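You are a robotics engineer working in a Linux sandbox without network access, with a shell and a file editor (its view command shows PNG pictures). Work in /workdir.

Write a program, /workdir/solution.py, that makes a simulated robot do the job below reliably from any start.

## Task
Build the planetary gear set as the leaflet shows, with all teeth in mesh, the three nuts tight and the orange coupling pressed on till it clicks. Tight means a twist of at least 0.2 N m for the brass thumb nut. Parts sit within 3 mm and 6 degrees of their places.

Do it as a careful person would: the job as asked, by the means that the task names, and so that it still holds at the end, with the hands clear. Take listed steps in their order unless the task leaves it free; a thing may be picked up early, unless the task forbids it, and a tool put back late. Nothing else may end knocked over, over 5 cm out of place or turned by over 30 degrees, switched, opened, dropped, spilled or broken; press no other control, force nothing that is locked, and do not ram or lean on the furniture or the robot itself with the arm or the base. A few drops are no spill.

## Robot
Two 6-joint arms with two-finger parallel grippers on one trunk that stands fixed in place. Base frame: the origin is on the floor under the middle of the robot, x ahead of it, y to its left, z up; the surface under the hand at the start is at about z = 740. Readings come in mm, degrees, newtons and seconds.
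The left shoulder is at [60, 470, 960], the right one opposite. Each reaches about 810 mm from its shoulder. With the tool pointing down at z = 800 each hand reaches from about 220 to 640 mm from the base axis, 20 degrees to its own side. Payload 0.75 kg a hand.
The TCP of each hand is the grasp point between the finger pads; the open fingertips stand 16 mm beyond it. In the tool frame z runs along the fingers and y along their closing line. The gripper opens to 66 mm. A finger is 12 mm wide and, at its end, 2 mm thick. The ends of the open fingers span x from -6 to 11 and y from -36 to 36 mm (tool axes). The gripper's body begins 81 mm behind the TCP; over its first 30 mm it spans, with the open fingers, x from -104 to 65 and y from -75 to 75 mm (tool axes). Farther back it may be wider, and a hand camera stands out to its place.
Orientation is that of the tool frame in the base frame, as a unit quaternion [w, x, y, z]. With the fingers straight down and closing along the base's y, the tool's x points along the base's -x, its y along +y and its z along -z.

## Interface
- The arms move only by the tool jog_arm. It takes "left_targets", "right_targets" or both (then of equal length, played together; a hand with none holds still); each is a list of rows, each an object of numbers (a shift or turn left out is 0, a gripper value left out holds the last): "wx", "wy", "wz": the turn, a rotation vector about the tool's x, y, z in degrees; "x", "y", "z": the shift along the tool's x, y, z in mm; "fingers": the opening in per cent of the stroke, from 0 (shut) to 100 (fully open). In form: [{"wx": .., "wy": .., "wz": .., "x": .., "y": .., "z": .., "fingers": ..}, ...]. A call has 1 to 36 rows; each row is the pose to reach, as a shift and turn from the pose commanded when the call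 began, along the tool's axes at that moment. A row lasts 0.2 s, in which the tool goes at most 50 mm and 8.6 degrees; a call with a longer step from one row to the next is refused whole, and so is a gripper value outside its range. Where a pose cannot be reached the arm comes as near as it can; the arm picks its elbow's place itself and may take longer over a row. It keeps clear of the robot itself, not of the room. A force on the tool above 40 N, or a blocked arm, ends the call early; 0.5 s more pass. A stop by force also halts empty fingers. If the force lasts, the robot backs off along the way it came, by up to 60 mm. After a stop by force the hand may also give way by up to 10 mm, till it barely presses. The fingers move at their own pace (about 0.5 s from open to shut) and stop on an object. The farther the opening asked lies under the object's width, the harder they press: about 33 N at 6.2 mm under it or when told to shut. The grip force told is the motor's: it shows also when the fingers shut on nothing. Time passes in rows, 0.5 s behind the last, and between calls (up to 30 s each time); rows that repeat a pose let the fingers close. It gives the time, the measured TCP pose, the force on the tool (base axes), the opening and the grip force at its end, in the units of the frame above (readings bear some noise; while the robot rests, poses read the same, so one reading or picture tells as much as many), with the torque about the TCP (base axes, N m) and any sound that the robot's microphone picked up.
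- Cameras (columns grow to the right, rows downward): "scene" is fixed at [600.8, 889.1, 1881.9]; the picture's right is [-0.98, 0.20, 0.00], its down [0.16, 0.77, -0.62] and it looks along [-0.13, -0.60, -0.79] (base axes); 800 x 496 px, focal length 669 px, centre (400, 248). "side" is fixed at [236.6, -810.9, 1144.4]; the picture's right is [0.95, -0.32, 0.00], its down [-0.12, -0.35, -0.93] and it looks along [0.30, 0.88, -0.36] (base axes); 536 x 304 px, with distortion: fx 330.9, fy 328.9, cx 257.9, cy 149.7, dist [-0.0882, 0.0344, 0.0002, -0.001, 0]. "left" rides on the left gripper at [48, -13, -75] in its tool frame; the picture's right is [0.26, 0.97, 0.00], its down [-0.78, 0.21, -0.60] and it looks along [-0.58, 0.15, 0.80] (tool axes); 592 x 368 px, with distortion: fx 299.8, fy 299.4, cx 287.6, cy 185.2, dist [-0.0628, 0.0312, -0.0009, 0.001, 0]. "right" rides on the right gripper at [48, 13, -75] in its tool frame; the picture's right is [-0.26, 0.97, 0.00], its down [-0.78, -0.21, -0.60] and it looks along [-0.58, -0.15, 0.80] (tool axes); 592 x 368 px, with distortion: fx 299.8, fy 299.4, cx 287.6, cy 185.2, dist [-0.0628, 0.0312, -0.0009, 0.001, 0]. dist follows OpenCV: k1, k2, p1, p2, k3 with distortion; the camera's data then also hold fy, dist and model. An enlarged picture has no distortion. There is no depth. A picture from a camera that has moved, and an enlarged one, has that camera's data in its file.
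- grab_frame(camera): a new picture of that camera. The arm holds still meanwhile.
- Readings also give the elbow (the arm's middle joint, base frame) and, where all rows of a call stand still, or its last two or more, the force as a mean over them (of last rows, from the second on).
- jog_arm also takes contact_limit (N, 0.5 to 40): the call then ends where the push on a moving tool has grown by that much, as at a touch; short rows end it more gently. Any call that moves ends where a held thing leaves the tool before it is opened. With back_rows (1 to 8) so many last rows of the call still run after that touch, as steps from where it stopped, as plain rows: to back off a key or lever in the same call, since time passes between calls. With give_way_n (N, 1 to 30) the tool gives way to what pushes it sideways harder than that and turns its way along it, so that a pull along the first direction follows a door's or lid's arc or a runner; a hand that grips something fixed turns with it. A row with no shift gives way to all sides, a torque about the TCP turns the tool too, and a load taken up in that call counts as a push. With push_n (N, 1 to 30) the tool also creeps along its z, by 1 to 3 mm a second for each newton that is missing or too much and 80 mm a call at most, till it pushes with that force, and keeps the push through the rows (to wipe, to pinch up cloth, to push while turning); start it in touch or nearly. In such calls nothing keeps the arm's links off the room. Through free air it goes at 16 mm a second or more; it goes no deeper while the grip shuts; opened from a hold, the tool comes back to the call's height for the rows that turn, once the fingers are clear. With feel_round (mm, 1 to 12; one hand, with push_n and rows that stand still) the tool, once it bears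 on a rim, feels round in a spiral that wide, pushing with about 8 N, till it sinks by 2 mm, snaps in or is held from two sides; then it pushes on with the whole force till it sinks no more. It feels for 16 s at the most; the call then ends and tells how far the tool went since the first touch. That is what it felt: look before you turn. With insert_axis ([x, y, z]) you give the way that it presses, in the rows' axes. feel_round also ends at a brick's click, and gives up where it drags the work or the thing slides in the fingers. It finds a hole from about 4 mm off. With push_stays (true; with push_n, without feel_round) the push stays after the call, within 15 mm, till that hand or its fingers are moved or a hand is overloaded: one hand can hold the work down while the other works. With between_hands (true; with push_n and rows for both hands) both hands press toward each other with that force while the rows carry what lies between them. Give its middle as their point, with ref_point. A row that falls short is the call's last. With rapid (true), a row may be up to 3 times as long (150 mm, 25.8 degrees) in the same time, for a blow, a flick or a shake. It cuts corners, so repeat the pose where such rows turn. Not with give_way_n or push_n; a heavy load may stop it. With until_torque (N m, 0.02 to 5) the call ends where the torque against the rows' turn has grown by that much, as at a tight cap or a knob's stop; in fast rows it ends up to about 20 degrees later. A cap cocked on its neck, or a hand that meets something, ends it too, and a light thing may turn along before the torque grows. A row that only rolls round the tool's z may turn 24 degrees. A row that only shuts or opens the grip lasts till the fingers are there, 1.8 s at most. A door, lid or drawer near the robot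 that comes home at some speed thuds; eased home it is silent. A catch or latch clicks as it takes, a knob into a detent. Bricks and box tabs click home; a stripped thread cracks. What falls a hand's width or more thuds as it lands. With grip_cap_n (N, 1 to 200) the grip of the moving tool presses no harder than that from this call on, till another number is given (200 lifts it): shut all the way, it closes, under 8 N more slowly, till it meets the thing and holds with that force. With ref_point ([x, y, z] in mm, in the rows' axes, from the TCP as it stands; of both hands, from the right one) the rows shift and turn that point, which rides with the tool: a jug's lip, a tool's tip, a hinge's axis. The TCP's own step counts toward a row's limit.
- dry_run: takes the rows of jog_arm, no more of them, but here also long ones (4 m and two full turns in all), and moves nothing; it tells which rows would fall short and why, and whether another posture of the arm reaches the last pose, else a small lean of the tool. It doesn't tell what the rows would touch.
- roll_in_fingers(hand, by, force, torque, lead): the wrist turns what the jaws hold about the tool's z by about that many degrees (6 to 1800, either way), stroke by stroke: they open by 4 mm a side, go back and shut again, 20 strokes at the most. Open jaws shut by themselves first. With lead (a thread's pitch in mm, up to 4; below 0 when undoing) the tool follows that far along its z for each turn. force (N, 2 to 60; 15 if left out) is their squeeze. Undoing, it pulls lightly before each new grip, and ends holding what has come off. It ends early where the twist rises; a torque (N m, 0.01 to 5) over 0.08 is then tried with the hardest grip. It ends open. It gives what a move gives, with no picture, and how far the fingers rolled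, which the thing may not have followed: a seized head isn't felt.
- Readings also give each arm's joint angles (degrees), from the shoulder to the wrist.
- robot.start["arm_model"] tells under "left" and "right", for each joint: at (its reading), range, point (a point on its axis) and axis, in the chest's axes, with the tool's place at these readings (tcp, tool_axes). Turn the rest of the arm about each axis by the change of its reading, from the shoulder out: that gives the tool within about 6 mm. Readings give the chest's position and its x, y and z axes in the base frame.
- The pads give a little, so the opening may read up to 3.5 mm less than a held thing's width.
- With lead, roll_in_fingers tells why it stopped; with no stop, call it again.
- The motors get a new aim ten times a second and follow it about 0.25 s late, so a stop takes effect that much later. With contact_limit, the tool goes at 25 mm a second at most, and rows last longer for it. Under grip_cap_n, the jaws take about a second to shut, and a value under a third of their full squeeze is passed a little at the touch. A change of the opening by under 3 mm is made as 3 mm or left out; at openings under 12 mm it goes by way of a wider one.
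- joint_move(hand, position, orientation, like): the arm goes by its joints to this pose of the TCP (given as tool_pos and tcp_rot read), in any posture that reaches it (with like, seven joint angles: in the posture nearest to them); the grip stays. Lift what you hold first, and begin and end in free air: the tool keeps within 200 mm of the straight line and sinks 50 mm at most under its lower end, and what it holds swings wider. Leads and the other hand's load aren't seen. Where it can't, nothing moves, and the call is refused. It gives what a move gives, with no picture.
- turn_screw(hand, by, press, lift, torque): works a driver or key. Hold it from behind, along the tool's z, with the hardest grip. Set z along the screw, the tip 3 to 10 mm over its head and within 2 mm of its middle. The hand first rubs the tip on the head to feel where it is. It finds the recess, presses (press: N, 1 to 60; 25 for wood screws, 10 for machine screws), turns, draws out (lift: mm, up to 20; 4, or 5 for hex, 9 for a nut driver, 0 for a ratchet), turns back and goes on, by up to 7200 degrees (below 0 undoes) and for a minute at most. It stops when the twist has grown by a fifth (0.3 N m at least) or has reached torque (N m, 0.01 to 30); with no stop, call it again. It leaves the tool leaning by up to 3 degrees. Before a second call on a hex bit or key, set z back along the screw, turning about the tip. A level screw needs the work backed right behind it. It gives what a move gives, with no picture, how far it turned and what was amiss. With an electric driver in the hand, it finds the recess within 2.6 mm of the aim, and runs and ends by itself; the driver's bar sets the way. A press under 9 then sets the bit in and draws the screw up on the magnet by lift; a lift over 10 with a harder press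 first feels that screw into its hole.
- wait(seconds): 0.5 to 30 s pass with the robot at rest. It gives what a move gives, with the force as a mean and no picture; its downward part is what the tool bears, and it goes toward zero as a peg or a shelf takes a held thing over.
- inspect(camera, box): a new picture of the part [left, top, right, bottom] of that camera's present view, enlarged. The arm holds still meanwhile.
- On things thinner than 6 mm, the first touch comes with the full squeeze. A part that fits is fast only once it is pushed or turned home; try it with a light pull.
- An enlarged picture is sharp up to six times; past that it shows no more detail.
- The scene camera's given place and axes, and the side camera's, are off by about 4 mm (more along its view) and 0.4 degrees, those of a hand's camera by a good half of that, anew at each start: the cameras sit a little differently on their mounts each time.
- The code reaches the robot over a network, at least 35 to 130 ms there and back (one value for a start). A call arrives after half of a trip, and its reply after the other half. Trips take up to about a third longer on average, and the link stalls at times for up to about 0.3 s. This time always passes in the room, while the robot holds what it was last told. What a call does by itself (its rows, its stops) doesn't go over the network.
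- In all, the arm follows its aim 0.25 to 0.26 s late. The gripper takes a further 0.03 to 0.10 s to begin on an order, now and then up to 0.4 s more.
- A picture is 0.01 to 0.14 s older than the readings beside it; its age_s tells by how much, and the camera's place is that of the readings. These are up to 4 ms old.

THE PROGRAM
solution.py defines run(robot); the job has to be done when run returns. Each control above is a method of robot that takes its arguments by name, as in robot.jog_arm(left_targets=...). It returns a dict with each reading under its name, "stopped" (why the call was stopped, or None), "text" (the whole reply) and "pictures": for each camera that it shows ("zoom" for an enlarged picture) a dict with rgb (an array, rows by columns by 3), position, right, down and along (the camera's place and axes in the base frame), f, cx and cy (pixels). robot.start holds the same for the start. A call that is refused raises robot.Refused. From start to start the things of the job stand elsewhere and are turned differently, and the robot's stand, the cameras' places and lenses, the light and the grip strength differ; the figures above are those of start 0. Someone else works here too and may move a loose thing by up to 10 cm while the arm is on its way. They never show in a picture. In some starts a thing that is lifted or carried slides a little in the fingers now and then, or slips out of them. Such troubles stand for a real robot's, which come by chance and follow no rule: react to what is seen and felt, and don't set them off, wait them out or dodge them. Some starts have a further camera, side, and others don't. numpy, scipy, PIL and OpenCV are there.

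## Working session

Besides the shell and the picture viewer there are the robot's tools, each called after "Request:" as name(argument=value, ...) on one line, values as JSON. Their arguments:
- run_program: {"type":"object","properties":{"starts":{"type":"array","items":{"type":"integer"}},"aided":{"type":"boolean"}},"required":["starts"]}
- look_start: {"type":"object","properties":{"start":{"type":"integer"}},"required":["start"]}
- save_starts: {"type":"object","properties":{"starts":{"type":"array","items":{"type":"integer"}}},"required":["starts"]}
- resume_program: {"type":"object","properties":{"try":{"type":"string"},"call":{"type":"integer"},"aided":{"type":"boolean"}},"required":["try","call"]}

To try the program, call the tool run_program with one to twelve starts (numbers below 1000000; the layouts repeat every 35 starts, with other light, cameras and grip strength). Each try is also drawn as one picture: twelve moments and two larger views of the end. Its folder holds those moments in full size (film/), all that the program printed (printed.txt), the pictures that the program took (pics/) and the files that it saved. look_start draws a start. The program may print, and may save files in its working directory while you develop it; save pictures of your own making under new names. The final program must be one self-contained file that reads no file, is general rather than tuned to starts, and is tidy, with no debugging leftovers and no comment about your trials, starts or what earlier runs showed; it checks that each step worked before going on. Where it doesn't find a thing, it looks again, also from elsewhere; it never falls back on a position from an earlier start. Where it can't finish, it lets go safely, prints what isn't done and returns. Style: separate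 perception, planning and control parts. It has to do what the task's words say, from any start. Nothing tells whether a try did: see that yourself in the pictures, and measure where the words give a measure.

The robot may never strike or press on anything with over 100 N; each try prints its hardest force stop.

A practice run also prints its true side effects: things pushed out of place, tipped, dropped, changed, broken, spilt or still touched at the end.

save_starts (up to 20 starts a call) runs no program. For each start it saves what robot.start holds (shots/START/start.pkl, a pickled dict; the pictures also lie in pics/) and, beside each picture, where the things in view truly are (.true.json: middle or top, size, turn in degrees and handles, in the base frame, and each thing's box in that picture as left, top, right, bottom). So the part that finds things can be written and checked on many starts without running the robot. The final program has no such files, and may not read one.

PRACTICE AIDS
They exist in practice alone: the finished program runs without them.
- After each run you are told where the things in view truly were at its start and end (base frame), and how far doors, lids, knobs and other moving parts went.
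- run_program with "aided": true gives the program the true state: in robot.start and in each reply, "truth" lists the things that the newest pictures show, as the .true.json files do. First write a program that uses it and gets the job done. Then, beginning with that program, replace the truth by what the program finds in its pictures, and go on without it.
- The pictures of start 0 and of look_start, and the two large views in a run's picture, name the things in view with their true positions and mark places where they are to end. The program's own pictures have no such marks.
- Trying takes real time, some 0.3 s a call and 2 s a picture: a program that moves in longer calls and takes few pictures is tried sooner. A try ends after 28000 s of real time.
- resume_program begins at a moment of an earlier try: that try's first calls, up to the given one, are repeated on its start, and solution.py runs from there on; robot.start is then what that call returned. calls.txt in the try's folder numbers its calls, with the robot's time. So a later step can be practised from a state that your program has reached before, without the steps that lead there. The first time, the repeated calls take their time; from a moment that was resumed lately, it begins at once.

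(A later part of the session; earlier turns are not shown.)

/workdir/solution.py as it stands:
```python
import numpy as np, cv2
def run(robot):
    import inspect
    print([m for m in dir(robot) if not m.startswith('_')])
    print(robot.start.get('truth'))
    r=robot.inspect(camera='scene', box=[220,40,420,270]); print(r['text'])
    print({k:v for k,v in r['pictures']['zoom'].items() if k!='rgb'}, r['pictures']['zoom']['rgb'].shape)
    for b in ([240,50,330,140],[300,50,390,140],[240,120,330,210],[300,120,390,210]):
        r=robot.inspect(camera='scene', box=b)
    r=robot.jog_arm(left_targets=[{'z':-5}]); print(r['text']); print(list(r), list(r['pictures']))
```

Request:
run_program(starts=[1], aided=true)

```text
start 1: the program ran to its end; ended at 2 s after 6 calls; force stops 0; side effects: none; picture: runs/003_start1/film.png
truly, at the start (base frame, mm): gear housing middle [481.0, 157.0, 790.0], turned -93.0 degrees; large bearing middle [362.0, 578.0, 746.0], turned -2.0 degrees; planet carrier middle [451.0, 393.0, 762.0], turned 17.0 degrees; planet pin middle [664.0, 554.0, 756.0], turned 63.0 degrees; bronze bush middle [634.0, 187.0, 749.0], turned 168.0 degrees; planet gear middle [376.0, 503.0, 748.0], turned 103.0 degrees; planet pin middle [592.0, 316.0, 756.0], turned -123.0 degrees; bronze bush middle [368.0, 384.0, 749.0], turned -138.0 degrees; planet gear middle [284.0, 470.0, 748.0], turned -98.0 degrees; planet pin middle [590.0, 162.0, 756.0], turned -52.0 degrees; bronze bush middle [363.0, 181.0, 749.0], turned 62.0 degrees; planet gear middle [353.0, 254.0, 748.0], turned 53.0 degrees; ring gear middle [546.0, -64.0, 749.0], turned 13.0 degrees; sun gear shaft middle [279.0, 390.0, 775.0], turned -138.0 degrees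; carrier top middle [427.0, -276.0, 745.0], turned 95.0 degrees; housing cover middle [347.0, -86.0, 756.0], turned 148.0 degrees
truly, at the end (base frame, mm): gear housing middle [481.0, 157.0, 790.0], turned -93.0 degrees; large bearing middle [362.0, 578.0, 746.0], turned -2.0 degrees; planet carrier middle [451.0, 393.0, 762.0], turned 17.0 degrees; planet pin middle [664.0, 554.0, 756.0], turned 63.0 degrees; bronze bush middle [634.0, 187.0, 749.0], turned 168.0 degrees; planet gear middle [376.0, 503.0, 748.0], turned 103.0 degrees; planet pin middle [592.0, 316.0, 756.0], turned -123.0 degrees; bronze bush middle [368.0, 384.0, 749.0], turned -138.0 degrees; planet gear middle [284.0, 470.0, 748.0], turned -98.0 degrees; planet pin middle [590.0, 162.0, 756.0], turned -52.0 degrees; bronze bush middle [363.0, 181.0, 749.0], turned 62.0 degrees; planet gear middle [353.0, 254.0, 748.0], turned 53.0 degrees; ring gear middle [546.0, -64.0, 749.0], turned 13.0 degrees; sun gear shaft middle [279.0, 390.0, 775.0], turned -138.0 degrees; carrier top middle [427.0, -276.0, 745.0], turned 95.0 degrees; housing cover middle [347.0, -86.0, 756.0], turned 148.0 degrees
top_z': [740.0, 755.0]}, {'name': 'planet pin', 'centre': [590.0, 162.0, 756.0], 'size': [10.0, 10.0, 33.0], 'yaw': -52.0, 'tilt': 0, 'foot_top_z': [740.0, 773.0]}, {'name': 'bronze bush', 'centre': [363.0, 181.0, 749.0], 'size': [22.0, 22.0, 17.0], 'yaw': 62.0, 'tilt': 0, 'foot_top_z': [740.0, 757.0]}, {'name': 'planet gear', 'centre': [353.0, 254.0, 748.0], 'size': [33.0, 34.0, 15.0], 'yaw': 53.0, 'tilt': 0, 'foot_top_z': [740.0, 755.0]}, {'name': 'ring gear', 'centre': [546.0, -64.0, 749.0], 'size': [132.0, 134.0, 18.0], 'yaw': 13.0, 'tilt': 0, 'foot_top_z': [740.0, 758.0]}, {'name': 'sun gear shaft',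 'centre': [279.0, 390.0, 775.0], 'size': [33.0, 34.0, 71.0], 'yaw': -138.0, 'tilt': 0, 'foot_top_z': [740.0, 811.0]}, {'name': 'carrier top', 'centre': [427.0, -276.0, 745.0], 'size': [64.0, 71.0, 10.0], 'yaw': 95.0, 'tilt': 0, 'foot_top_z': [740.0, 749.0]}, {'name': 'housing cover', 'centre': [347.0, -86.0, 756.0], 'size': [132.0, 134.0, 32.0], 'yaw': 148.0, 'tilt': 0, 'foot_top_z': [740.0, 772.0]}]
2.16 times; it has an f, cx and cy of its own
{'position': array([  -6.6,  808.4, 1942.9]), 'right': array([-0.7837, -0.6211,  0.    ]), 'down': array([-0.5076,  0.6405, -0.5763]), 'along': array([ 0.3579, -0.4516, -0.8173]), 'f': 1353.7, 'cx': 572.5, 'cy': 448.6, 'age_s': 0.023} (496, 800, 3)
t: 1.5
left_tool_pos: [300.8, 185.3, 1084.8]
left_tcp_rot: [-0.004, 0.002, 1.0, 0.005]
left_wrist_force: [-3.4, 4.8, -5.2]
left_torque: [-0.15, -0.17, 0.0]
left_gripper_width: 66.0
left_grip_force: 0.1
left_joint angles: [49.8, 3.3, 0.0, 81.2, 0.0, 96.2, 49.6]
left_elbow: [109.9, 411.1, 1256.1]
right_tool_pos: [281.3, -64.6, 1077.6]
right_tcp_rot: [-0.004, -0.003, 1.0, -0.008]
right_wrist_force: [-4.4, -7.4, -6.2]
right_torque: [0.15, -0.16, 0.03]
right_gripper_width: 66.0
right_grip_force: 0.0
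right_joint angles: [61.4, 23.1, 0.0, 54.5, 0.0, 103.4, 61.0]
right_elbow: [143.2, -318.9, 1213.0]
left joints allow a turn about the tool's z of: [220.0, -120.0]
chest position: [0.0, -0.1, 959.9]
chest axes: [[1.0, 0.0, 0.0], [0.0, 1.0, 0.0], [0.0, 0.0, 1.0]]
['stopped', 'text', 't', 'left_tool_pos', 'left_tcp_rot', 'left_wrist_force', 'left_torque', 'left_gripper_width', 'left_grip_force', 'left_joint angles', 'left_elbow', 'right_tool_pos', 'right_tcp_rot', 'right_wrist_force', 'right_torque', 'right_gripper_width', 'right_grip_force', 'right_joint angles', 'right_elbow', "left joints allow a turn about the tool's z of", 'chest position', 'chest axes', 'truth', 'pictures'] []
```

```bash
cd /workdir; ls -R runs/ | head -60; cat runs/003_start1/calls.txt; cut -c1-600 runs/003_start1/printed.txt | head -20
```

```text
runs/:
003_start1

runs/003_start1:
calls.txt
film
film.png
pics
printed.txt
solution.py

runs/003_start1/film:
00_0s.png
01_0s.png
02_0s.png
03_0s.png
04_0s.png
05_0s.png
06_2s.png
07_2s.png
08_2s.png
09_2s.png
10_2s.png
11_2s.png

runs/003_start1/pics:
000_left.json
000_left.png
000_right.json
000_right.png
000_scene.json
000_scene.png
000_side.json
000_side.png
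001_zoom.json
001_zoom.png
002_zoom.json
002_zoom.png
003_zoom.json
003_zoom.png
004_zoom.json
004_zoom.png
005_zoom.json
005_zoom.png
1 0.1 s inspect
2 0.3 s inspect
3 0.4 s inspect
4 0.5 s inspect
5 0.7 s inspect
6 1.5 s jog_arm
['Refused', 'start']
[{'name': 'gear housing', 'centre': [481.0, 157.0, 790.0], 'size': [168.0, 160.0, 101.0], 'yaw': -93.0, 'tilt': 0, 'foot_top_z': [740.0, 841.0]}, {'name': 'large bearing', 'centre': [362.0, 578.0, 746.0], 'size': [42.0, 42.0, 12.0], 'yaw': -2.0, 'tilt': 0, 'foot_top_z': [740.0, 752.0]}, {'name': 'planet carrier', 'centre': [451.0, 393.0, 762.0], 'size': [65.0, 72.0, 44.0], 'yaw': 17.0, 'tilt': 0, 'foot_top_z': [740.0, 784.0]}, {'name': 'planet pin', 'centre': [664.0, 554.0, 756.0], 'size': [10.0, 10.0, 33.0], 'yaw': 63.0, 'tilt': 0, 'foot_top_z': [740.0, 773.0]}, {'name': 'bronze bush', 'centr
2.16 times; it has an f, cx and cy of its own
{'position': array([  -6.6,  808.4, 1942.9]), 'right': array([-0.7837, -0.6211,  0.    ]), 'down': array([-0.5076,  0.6405, -0.5763]), 'along': array([ 0.3579, -0.4516, -0.8173]), 'f': 1353.7, 'cx': 572.5, 'cy': 448.6, 'age_s': 0.023} (496, 800, 3)
t: 1.5
left_tool_pos: [300.8, 185.3, 1084.8]
left_tcp_rot: [-0.004, 0.002, 1.0, 0.005]
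left_wrist_force: [-3.4, 4.8, -5.2]
left_torque: [-0.15, -0.17, 0.0]
left_gripper_width: 66.0
left_grip_force: 0.1
left_joint angles: [49.8, 3.3, 0.0, 81.2, 0.0, 96.2, 49.6]
left_elbow: [109.9, 411.1, 1256.1]
right_tool_pos: [281.3, -64.6, 1077.6]
right_tcp_rot: [-0.004, -0.003, 1.0, -0.008]
right_wrist_force: [-4.4, -7.4, -6.2]
right_torque: [0.15, -0.16, 0.03]
right_gripper_width: 66.0
right_grip_force: 0.0
right_joint angles: [61.4, 23.1, 0.0, 54.5, 0.0, 103.4, 61.0]
```

View /workdir/runs/003_start1/film.png

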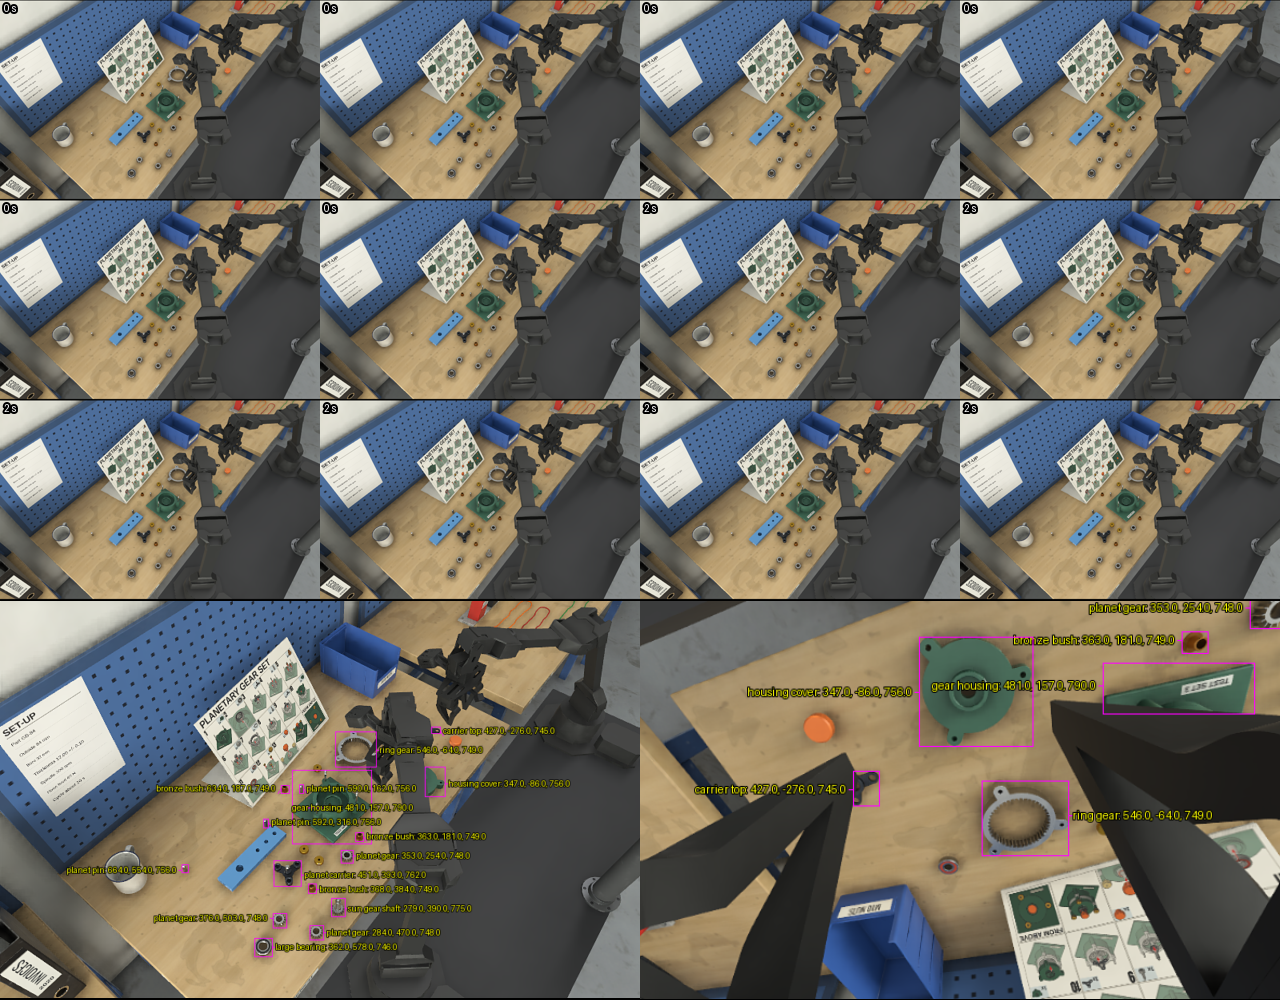

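```bash
cd /workdir; cat > dev/base0.py <<'E'
import numpy as np, cv2, math
from scipy.spatial.transform import Rotation as Rot
DOWN=np.array([[-1,0,0],[0,1,0],[0,0,-1.]])
def quat2R(q): return Rot.from_quat([q[1],q[2],q[3],q[0]]).as_matrix()
def Rz(d): return Rot.from_euler('z',d,degrees=True).as_matrix()
def Ry(d): return Rot.from_euler('y',d,degrees=True).as_matrix()
def Rx(d): return Rot.from_euler('x',d,degrees=True).as_matrix()
class Arm:
    def __init__(s,robot,side):
        s.robot=robot; s.side=side; s.r=robot.start
        s.p=np.array(s.r[side+'_tool_pos'],float); s.R=quat2R(s.r[side+'_tcp_rot'])
    def rows(s,p,R,step=40,ang=8,fingers=None):
        d=s.R.T@(np.array(p,float)-s.p); w=Rot.from_matrix(s.R.T@R).as_rotvec(degrees=True)
        n=max(1,math.ceil(np.linalg.norm(d)/step),math.ceil(np.linalg.norm(w)/ang))
        out=[]
        for i in range(1,n+1):
            k=i/n
            row=dict(zip(('x','y','z','wx','wy','wz'),map(float,np.r_[d*k,w*k])))
            if fingers is not None: row['fingers']=fingers
            out.append(row)
        return out
    def go(s,p,R=None,step=40,ang=8,fingers=None,hold=0,**kw):
        R=s.R if R is None else R
        rows=s.rows(p,R,step,ang,fingers); rows+= [rows[-1]]*hold
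        s.r=s.robot.jog_arm(**{s.side+'_targets':rows},**kw)
        s.p=np.array(p,float); s.R=R
        return s.r
    def pose(s): return np.array(s.r[s.side+'_tool_pos']),quat2R(s.r[s.side+'_tcp_rot'])
    def show(s,tag=''):
        p,R=s.pose()
        print(tag,s.side,'t',s.r['t'],'cmd',s.p.round(1),'err',(p-s.p).round(1),'rot',Rot.from_matrix(R@s.R.T).as_rotvec(degrees=True).round(2),'F',s.r[s.side+'_wrist_force'],'T',s.r[s.side+'_torque'],'w',s.r[s.side+'_gripper_width'],s.r['stopped'])
E
cat dev/base0.py > solution.py; cat >> solution.py <<'E'
def run(robot):
    L=Arm(robot,'left')
    L.go([400,150,1020],Ry(-35)@DOWN); L.show()
    r=robot.grab_frame(camera='left')
    L.go([420,150,1000],Ry(-10)@DOWN); L.show()
    r=robot.grab_frame(camera='left')
    L.go([420,150,1000],Ry(-25)@DOWN); L.show()
    r=robot.grab_frame(camera='left')
    for x in (120,230,340):
      for y in (0,90,180):
        robot.inspect(camera='left',box=[x,y,x+160,y+100])
E
```

```text
(no output)
```

Request:
run_program(starts=[1])

```text
start 1: the program ran to its end; ended at 6 s after 15 calls; force stops 0; side effects: none; picture: runs/004_start1/film.png
truly, at the start (base frame, mm): gear housing middle [481.0, 157.0, 790.0], turned -93.0 degrees; large bearing middle [362.0, 578.0, 746.0], turned -2.0 degrees; planet carrier middle [451.0, 393.0, 762.0], turned 17.0 degrees; planet pin middle [664.0, 554.0, 756.0], turned 63.0 degrees; bronze bush middle [634.0, 187.0, 749.0], turned 168.0 degrees; planet gear middle [376.0, 503.0, 748.0], turned 103.0 degrees; planet pin middle [592.0, 316.0, 756.0], turned -123.0 degrees; bronze bush middle [368.0, 384.0, 749.0], turned -138.0 degrees; planet gear middle [284.0, 470.0, 748.0], turned -98.0 degrees; planet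 pin middle [590.0, 162.0, 756.0], turned -52.0 degrees; bronze bush middle [363.0, 181.0, 749.0], turned 62.0 degrees; planet gear middle [353.0, 254.0, 748.0], turned 53.0 degrees; ring gear middle [546.0, -64.0, 749.0], turned 13.0 degrees; sun gear shaft middle [279.0, 390.0, 775.0], turned -138.0 degrees; carrier top middle [427.0, -276.0, 745.0], turned 95.0 degrees; housing cover middle [347.0, -86.0, 756.0], turned 148.0 degrees
truly, at the end (base frame, mm): gear housing middle [481.0, 157.0, 790.0], turned -93.0 degrees; large bearing middle [362.0, 578.0, 746.0], turned -2.0 degrees; planet carrier middle [451.0, 393.0, 762.0], turned 17.0 degrees; planet pin middle [664.0, 554.0, 756.0], turned 63.0 degrees; bronze bush middle [634.0, 187.0, 749.0], turned 168.0 degrees; planet gear middle [376.0, 503.0, 748.0], turned 103.0 degrees; planet pin middle [592.0, 316.0, 756.0], turned -123.0 degrees; bronze bush middle [368.0, 384.0, 749.0], turned -138.0 degrees; planet gear middle [284.0, 470.0, 748.0], turned -98.0 degrees; planet pin middle [590.0, 162.0, 756.0], turned -52.0 degrees; bronze bush middle [363.0, 181.0, 749.0], turned 62.0 degrees; planet gear middle [353.0, 254.0, 748.0], turned 53.0 degrees; ring gear middle [546.0, -64.0, 749.0], turned 13.0 degrees; sun gear shaft middle [279.0, 390.0, 775.0], turned -138.0 degrees; carrier top middle [427.0, -276.0, 745.0], turned 95.0 degrees; housing cover middle [347.0, -86.0, 756.0], turned 148.0 degrees
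 left t 1.6 cmd [ 400.  150. 1020.] err [-1.1 -0.5  5.1] rot [-0.79  0.31  0.59] F [0.4, -0.4, 3.4] T [0.04, 0.13, 0.13] w 66.0 None
 left t 3.2 cmd [ 420.  150. 1000.] err [-0.4  1.6  0. ] rot [-0.03 -0.44  0.34] F [-7.9, 6.7, -3.6] T [-0.09, -0.17, -0.02] w 66.0 None
 left t 4.4 cmd [ 420.  150. 1000.] err [-0.2 -1.5 -8.1] rot [ 0.94  1.23 -0.03] F [7.3, -9.2, 0.5] T [0.11, 0.15, 0.09] w 66.0 None
```

```bash
cd /workdir; ls runs/004_start1/pics; cat > dev/tile.py <<'E'
import sys, cv2, numpy as np
# tile.py out cols scale files...
out,cols,sc=sys.argv[1],int(sys.argv[2]),float(sys.argv[3]); fs=sys.argv[4:]
ims=[cv2.imread(f) for f in fs]
h,w=ims[0].shape[:2]; h=int(h*sc); w=int(w*sc)
L=[]
for f,im in zip(fs,ims):
    im=cv2.resize(im,(w,h),interpolation=cv2.INTER_AREA if sc<1 else cv2.INTER_CUBIC)
    cv2.putText(im,f.split('/')[-1][:-4],(4,14),0,0.5,(0,255,255),1); L.append(im)
while len(L)%cols: L.append(L[0]*0)
cv2.imwrite(out,np.vstack([np.hstack(L[i:i+cols]) for i in range(0,len(L),cols)]))
E
python3 dev/tile.py v/a.png 3 1 runs/004_start1/pics/00[1-9]*.png runs/004_start1/pics/01*.png
```

```text
000_left.json
000_left.png
000_right.json
000_right.png
000_scene.json
000_scene.png
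000_side.json
000_side.png
002_left.json
002_left.png
004_left.json
004_left.png
006_left.json
006_left.png
007_zoom.json
007_zoom.png
008_zoom.json
008_zoom.png
009_zoom.json
009_zoom.png
010_zoom.json
010_zoom.png
012_zoom.json
012_zoom.png
013_zoom.json
013_zoom.png
014_zoom.json
014_zoom.png
015_zoom.json
015_zoom.png
016_zoom.json
016_zoom.png
```

View /workdir/v/a.png

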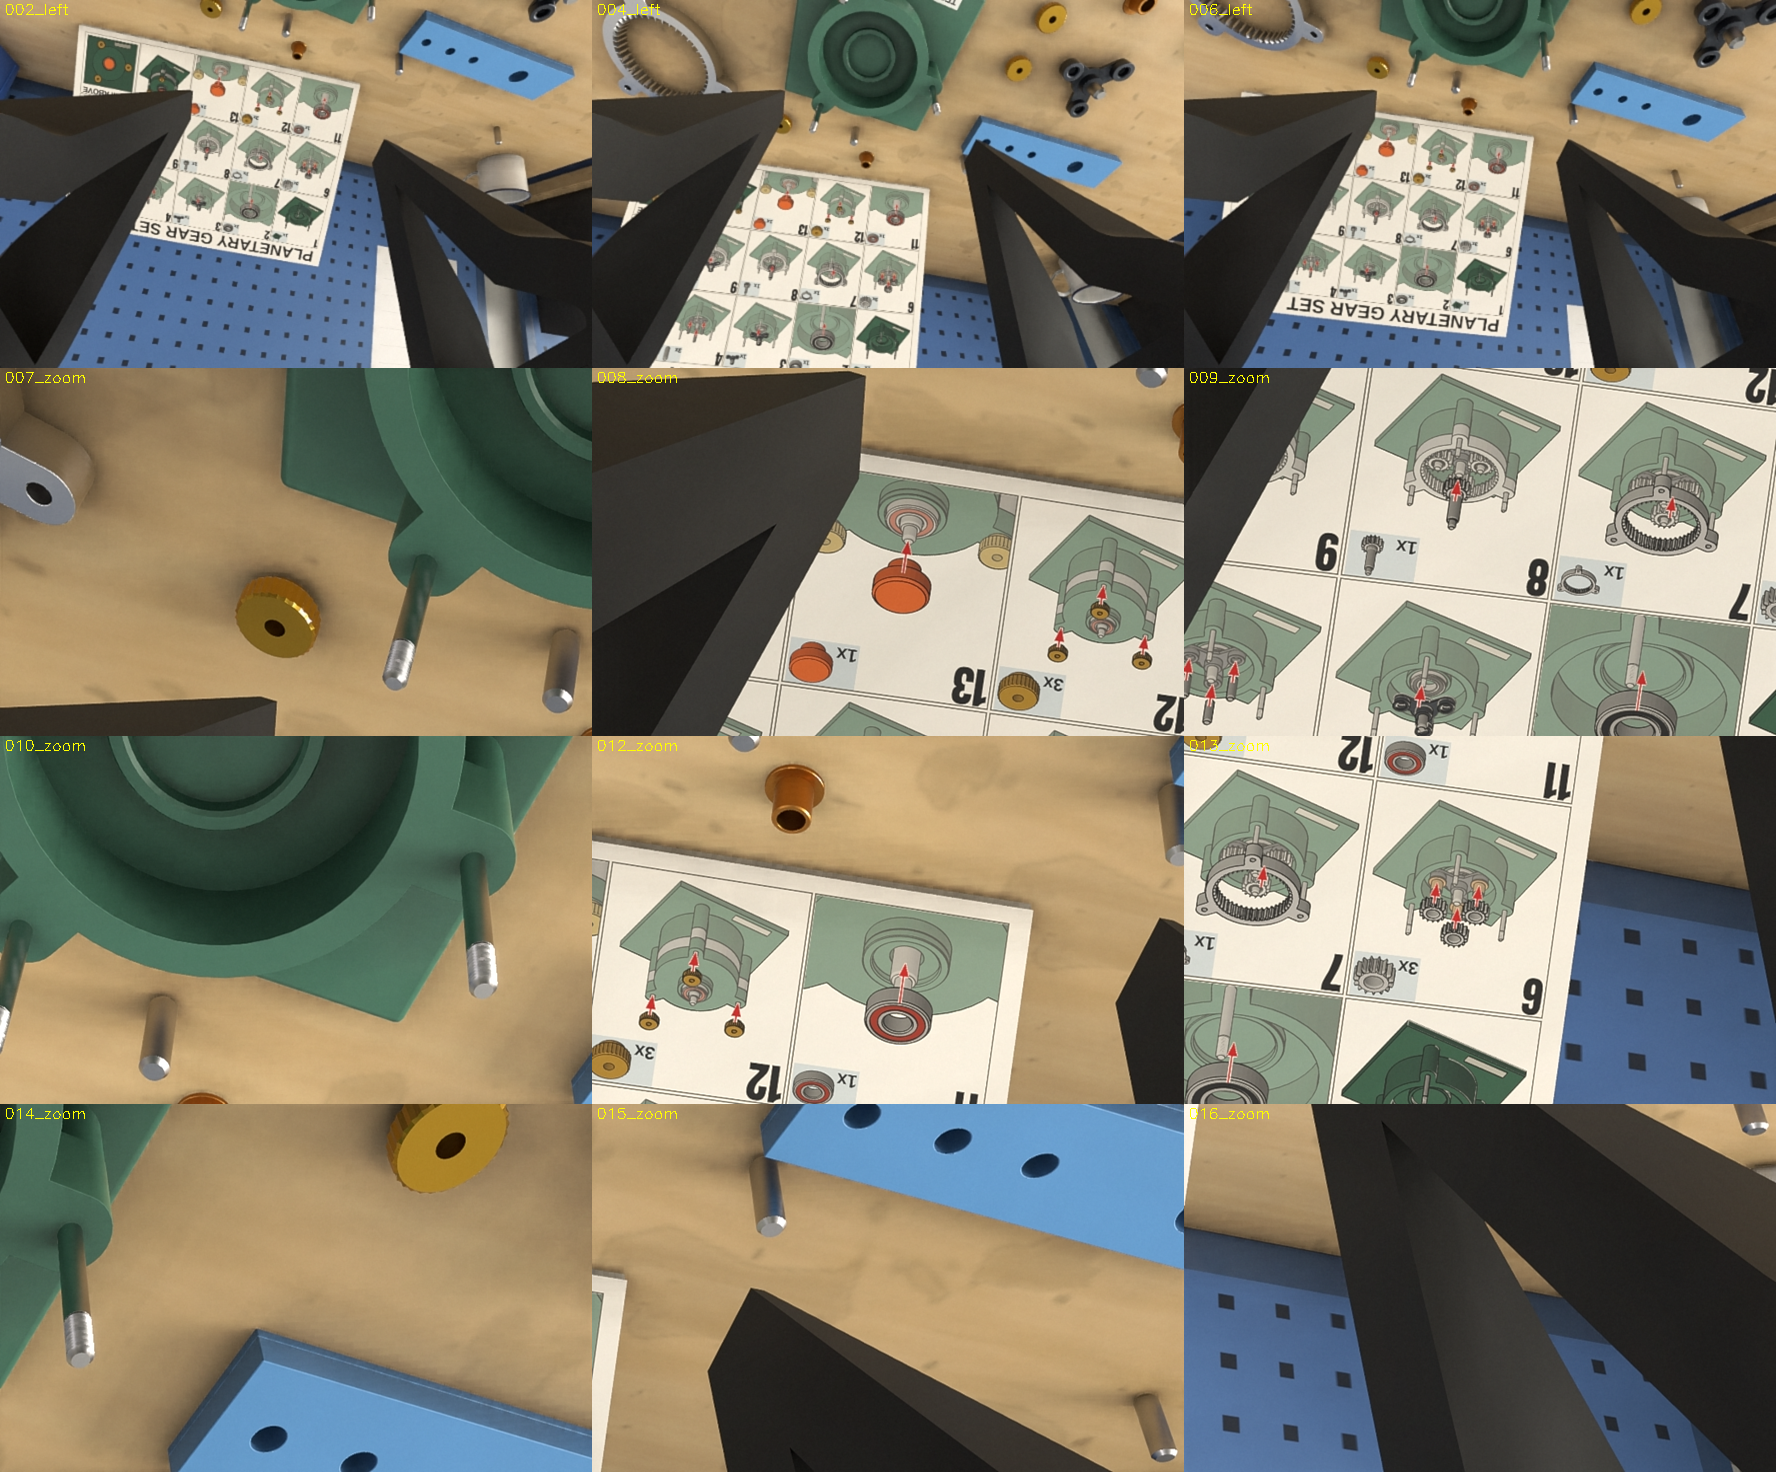

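```bash
cd /workdir; cat dev/base0.py > solution.py; cat >> solution.py <<'E'
def run(robot):
    L=Arm(robot,'left')
    L.go([420,60,1060],Ry(-45)@DOWN); L.show()
    L.go([440,60,1040],Ry(-62)@DOWN); L.show()
    r=robot.grab_frame(camera='left')
    for y in (0,55,110,165):
      for x in (170,260,350):
        robot.inspect(camera='left',box=[x,y,x+100,y+62])
E
```

```text
(no output)
```

Request:
run_program(starts=[1])

```text
start 1: the program ran to its end; ended at 5 s after 15 calls; force stops 0; side effects: none; picture: runs/005_start1/film.png
truly, at the start (base frame, mm): gear housing middle [481.0, 157.0, 790.0], turned -93.0 degrees; large bearing middle [362.0, 578.0, 746.0], turned -2.0 degrees; planet carrier middle [451.0, 393.0, 762.0], turned 17.0 degrees; planet pin middle [664.0, 554.0, 756.0], turned 63.0 degrees; bronze bush middle [634.0, 187.0, 749.0], turned 168.0 degrees; planet gear middle [376.0, 503.0, 748.0], turned 103.0 degrees; planet pin middle [592.0, 316.0, 756.0], turned -123.0 degrees; bronze bush middle [368.0, 384.0, 749.0], turned -138.0 degrees; planet gear middle [284.0, 470.0, 748.0], turned -98.0 degrees; planet pin middle [590.0, 162.0, 756.0], turned -52.0 degrees; bronze bush middle [363.0, 181.0, 749.0], turned 62.0 degrees; planet gear middle [353.0, 254.0, 748.0], turned 53.0 degrees; ring gear middle [546.0, -64.0, 749.0], turned 13.0 degrees; sun gear shaft middle [279.0, 390.0, 775.0], turned -138.0 degrees; carrier top middle [427.0, -276.0, 745.0], turned 95.0 degrees; housing cover middle [347.0, -86.0, 756.0], turned 148.0 degrees
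truly, at the end (base frame, mm): gear housing middle [481.0, 157.0, 790.0], turned -93.0 degrees; large bearing middle [362.0, 578.0, 746.0], turned -2.0 degrees; planet carrier middle [451.0, 393.0, 762.0], turned 17.0 degrees; planet pin middle [664.0, 554.0, 756.0], turned 63.0 degrees; bronze bush middle [634.0, 187.0, 749.0], turned 168.0 degrees; planet gear middle [376.0, 503.0, 748.0], turned 103.0 degrees; planet pin middle [592.0, 316.0, 756.0], turned -123.0 degrees; bronze bush middle [368.0, 384.0, 749.0], turned -138.0 degrees; planet gear middle [284.0, 470.0, 748.0], turned -98.0 degrees; planet pin middle [590.0, 162.0, 756.0], turned -52.0 degrees; bronze bush middle [363.0, 181.0, 749.0], turned 62.0 degrees; planet gear middle [353.0, 254.0, 748.0], turned 53.0 degrees; ring gear middle [546.0, -64.0, 749.0], turned 13.0 degrees; sun gear shaft middle [279.0, 390.0, 775.0], turned -138.0 degrees; carrier top middle [427.0, -276.0, 745.0], turned 95.0 degrees; housing cover middle [347.0, -86.0, 756.0], turned 148.0 degrees
 left t 1.8 cmd [ 420.   60. 1060.] err [-1.7  1.  -0.1] rot [0.49 0.69 0.33] F [-4.5, 8.5, -2.1] T [0.07, 0.16, 0.17] w 66.0 None
 left t 3.1 cmd [ 440.   60. 1040.] err [1.7 0.9 4.9] rot [-0.39  0.15  0.43] F [-0.6, -0.4, 2.8] T [0.07, 0.03, 0.23] w 66.0 None
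```

```bash
cd /workdir; python3 dev/tile.py v/a.png 3 1 $(ls runs/005_start1/pics/*zoom.png) runs/005_start1/pics/003_left.png
```

```text
(no output)
```

View /workdir/v/a.png

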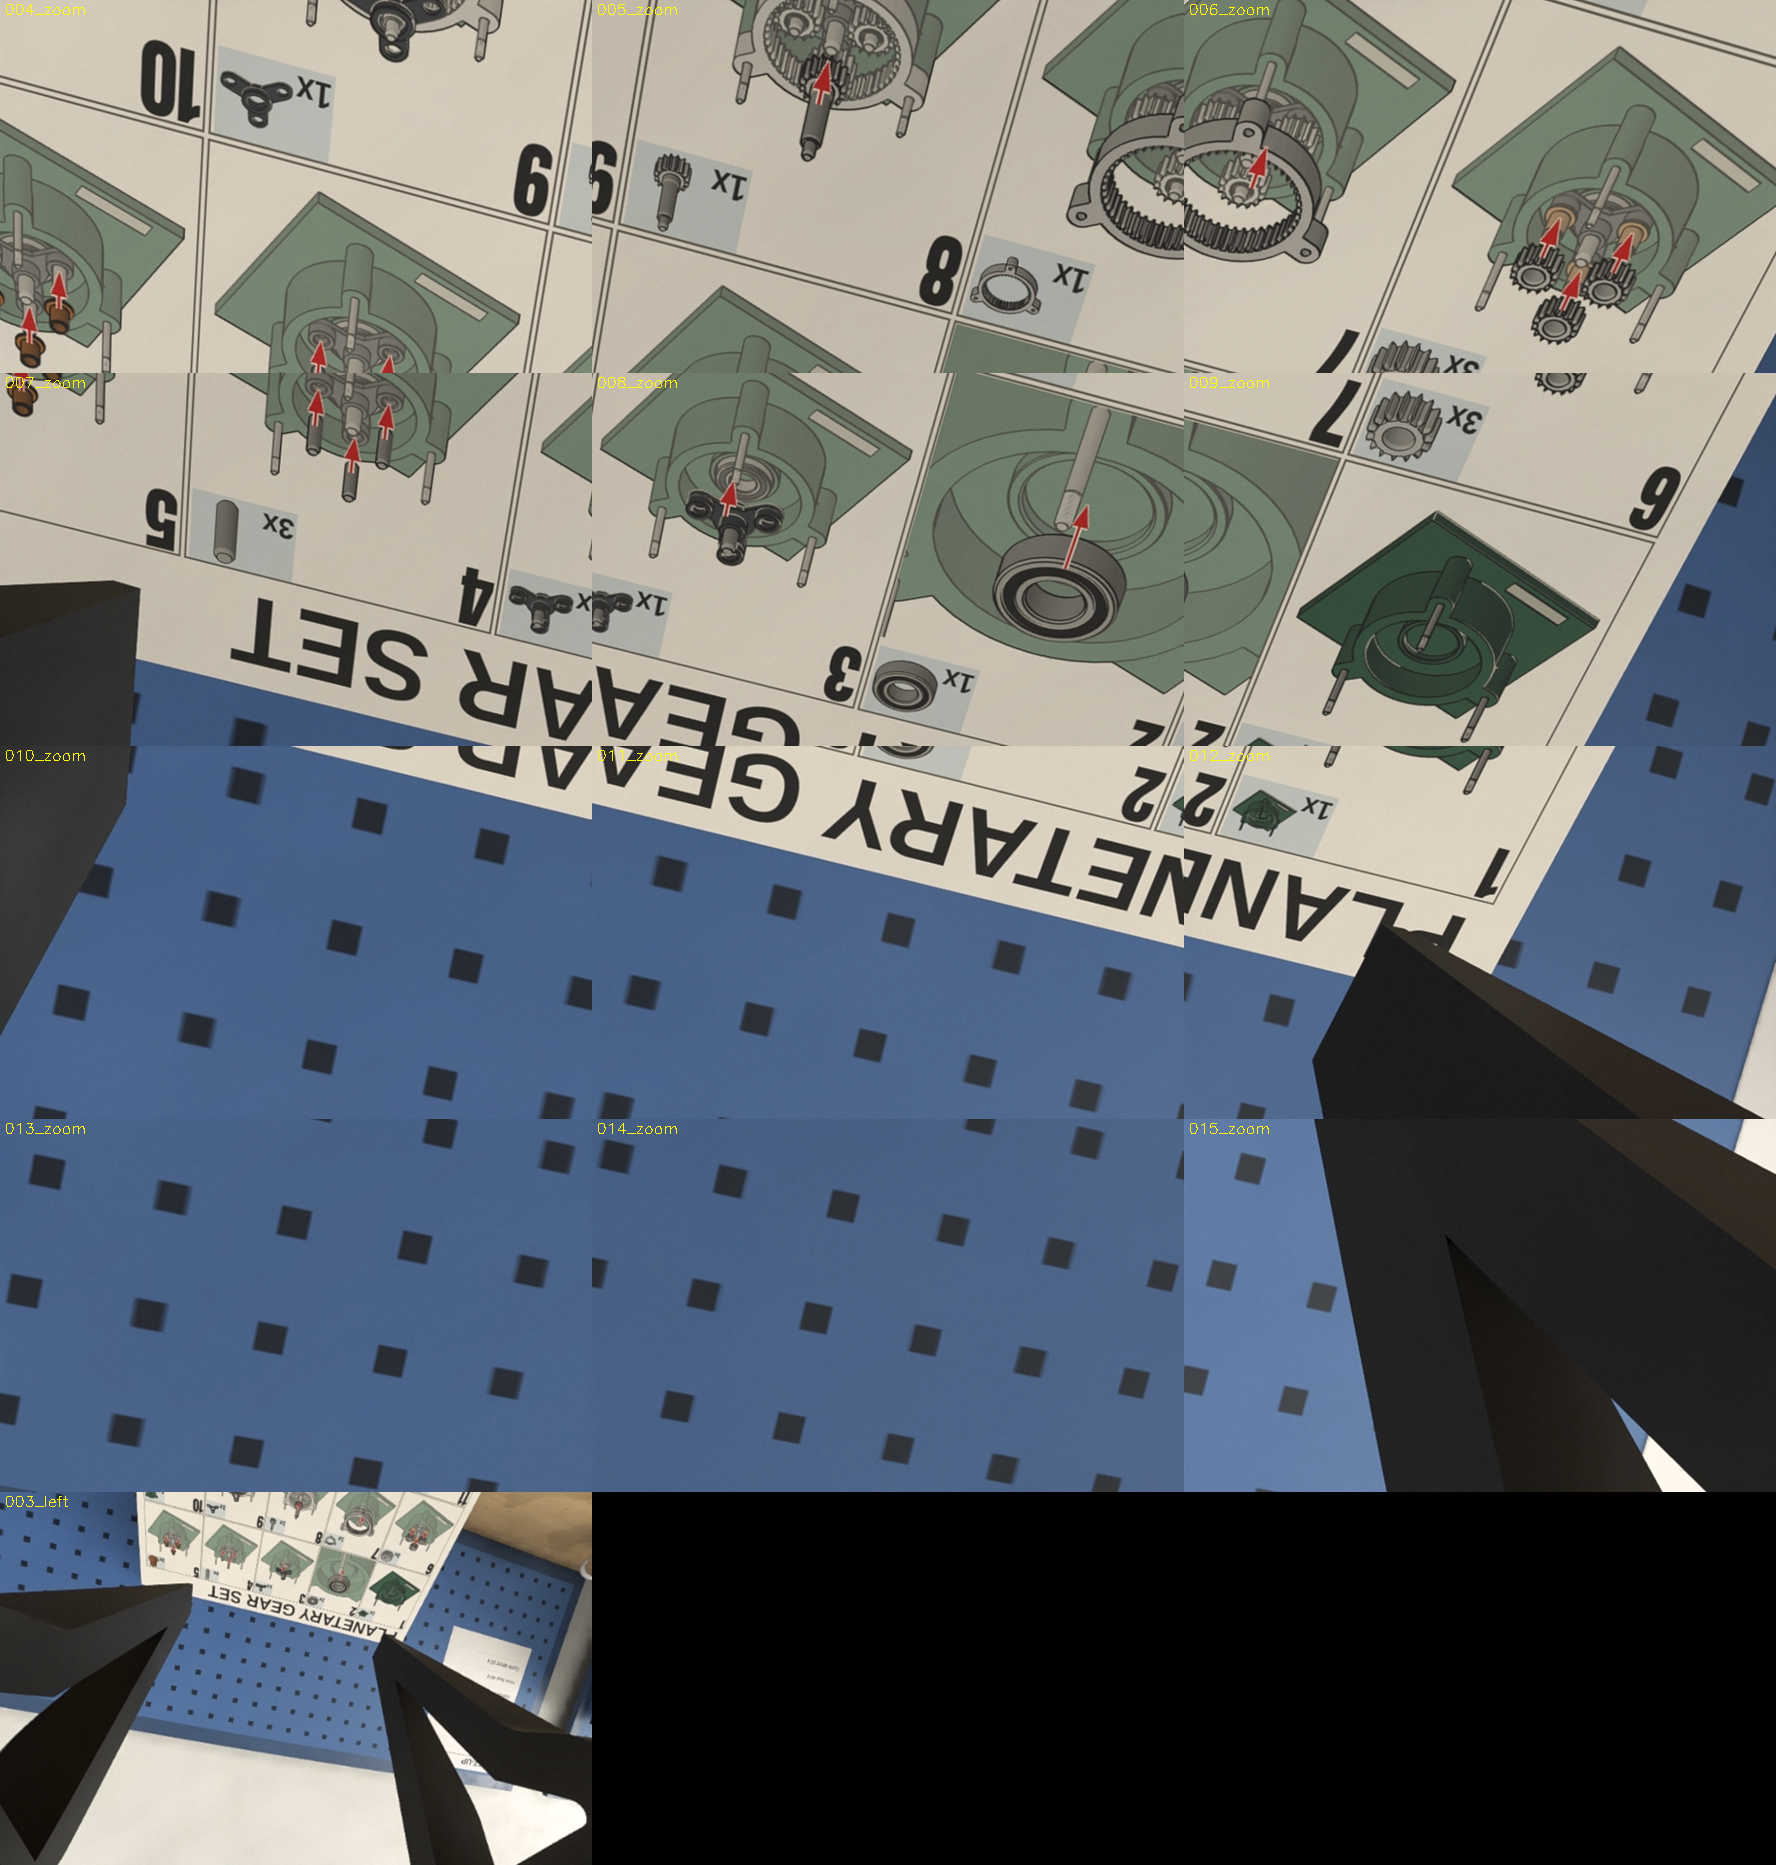

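```bash
cd /workdir; cat dev/base0.py > solution.py; cat >> solution.py <<'E'
def run(robot):
    L=Arm(robot,'left')
    L.go([420,60,1060],Ry(-45)@DOWN); L.show()
    L.go([430,60,1070],Ry(-46)@DOWN); L.show()
    r=robot.grab_frame(camera='left')
    for y in (0,55,110,165):
      for x in (80,170,260,350,440):
        robot.inspect(camera='left',box=[x,y,x+100,y+62])
E
cat > dev/stitch.py <<'E'
import sys,json,cv2,numpy as np,glob
fs=sorted(glob.glob(sys.argv[1]+'/pics/*zoom.png'))
F=float(sys.argv[3]) if len(sys.argv)>3 else 1400
W,H=int(F*2),int(F*1.25); out=np.zeros((H,W,3),np.uint8)
for f in fs:
    j=json.load(open(f[:-4]+'.json')); im=cv2.imread(f); s=F/j['f']
    M=np.array([[s,0,W/2-j['cx']*s],[0,s,H/2-j['cy']*s]])
    w=cv2.warpAffine(im,M,(W,H)); m=cv2.warpAffine(np.full(im.shape[:2],255,np.uint8),M,(W,H))==255
    out[m]=w[m]
ys,xs=np.nonzero(out.sum(2)); out=out[ys.min():ys.max(),xs.min():xs.max()]
cv2.imwrite(sys.argv[2],out[::-1,::-1])
E
```

```text
(no output)
```

Request:
run_program(starts=[1])

```text
start 1: the program ran to its end; ended at 6 s after 23 calls; force stops 0; side effects: none; picture: runs/006_start1/film.png
truly, at the start (base frame, mm): gear housing middle [481.0, 157.0, 790.0], turned -93.0 degrees; large bearing middle [362.0, 578.0, 746.0], turned -2.0 degrees; planet carrier middle [451.0, 393.0, 762.0], turned 17.0 degrees; planet pin middle [664.0, 554.0, 756.0], turned 63.0 degrees; bronze bush middle [634.0, 187.0, 749.0], turned 168.0 degrees; planet gear middle [376.0, 503.0, 748.0], turned 103.0 degrees; planet pin middle [592.0, 316.0, 756.0], turned -123.0 degrees; bronze bush middle [368.0, 384.0, 749.0], turned -138.0 degrees; planet gear middle [284.0, 470.0, 748.0], turned -98.0 degrees; planet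 pin middle [590.0, 162.0, 756.0], turned -52.0 degrees; bronze bush middle [363.0, 181.0, 749.0], turned 62.0 degrees; planet gear middle [353.0, 254.0, 748.0], turned 53.0 degrees; ring gear middle [546.0, -64.0, 749.0], turned 13.0 degrees; sun gear shaft middle [279.0, 390.0, 775.0], turned -138.0 degrees; carrier top middle [427.0, -276.0, 745.0], turned 95.0 degrees; housing cover middle [347.0, -86.0, 756.0], turned 148.0 degrees
truly, at the end (base frame, mm): gear housing middle [481.0, 157.0, 790.0], turned -93.0 degrees; large bearing middle [362.0, 578.0, 746.0], turned -2.0 degrees; planet carrier middle [451.0, 393.0, 762.0], turned 17.0 degrees; planet pin middle [664.0, 554.0, 756.0], turned 63.0 degrees; bronze bush middle [634.0, 187.0, 749.0], turned 168.0 degrees; planet gear middle [376.0, 503.0, 748.0], turned 103.0 degrees; planet pin middle [592.0, 316.0, 756.0], turned -123.0 degrees; bronze bush middle [368.0, 384.0, 749.0], turned -138.0 degrees; planet gear middle [284.0, 470.0, 748.0], turned -98.0 degrees; planet pin middle [590.0, 162.0, 756.0], turned -52.0 degrees; bronze bush middle [363.0, 181.0, 749.0], turned 62.0 degrees; planet gear middle [353.0, 254.0, 748.0], turned 53.0 degrees; ring gear middle [546.0, -64.0, 749.0], turned 13.0 degrees; sun gear shaft middle [279.0, 390.0, 775.0], turned -138.0 degrees; carrier top middle [427.0, -276.0, 745.0], turned 95.0 degrees; housing cover middle [347.0, -86.0, 756.0], turned 148.0 degrees
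 left t 1.8 cmd [ 420.   60. 1060.] err [-1.9  0.5  0.2] rot [0.34 0.84 0.39] F [-4.4, 8.2, -2.0] T [0.08, 0.17, 0.19] w 66.0 None
 left t 2.6 cmd [ 430.   60. 1070.] err [-1.7 -1.5  1.2] rot [0.02 0.2  0.26] F [-5.6, 9.9, -3.7] T [-0.2, -0.07, -0.13] w 66.0 None
```

```bash
cd /workdir; python3 dev/stitch.py runs/006_start1 v/leaflet.png 1300; cat runs/006_start1/pics/00[5-6]_zoom.json
```

```text
{"position": [342.3, 46.0, 1088.8], "right": [-0.1831, 0.9657, -0.184], "down": [0.1144, 0.2069, 0.9717], "along": [0.9764, 0.1568, -0.1483], "f": 1705.9, "cx": 690.3, "cy": 1081.6, "age_s": 0.022}{"position": [342.3, 46.0, 1088.8], "right": [-0.1831, 0.9657, -0.184], "down": [0.1143, 0.2069, 0.9717], "along": [0.9764, 0.1568, -0.1483], "f": 1728.4, "cx": 164.8, "cy": 1090.9, "age_s": 0.029}
```

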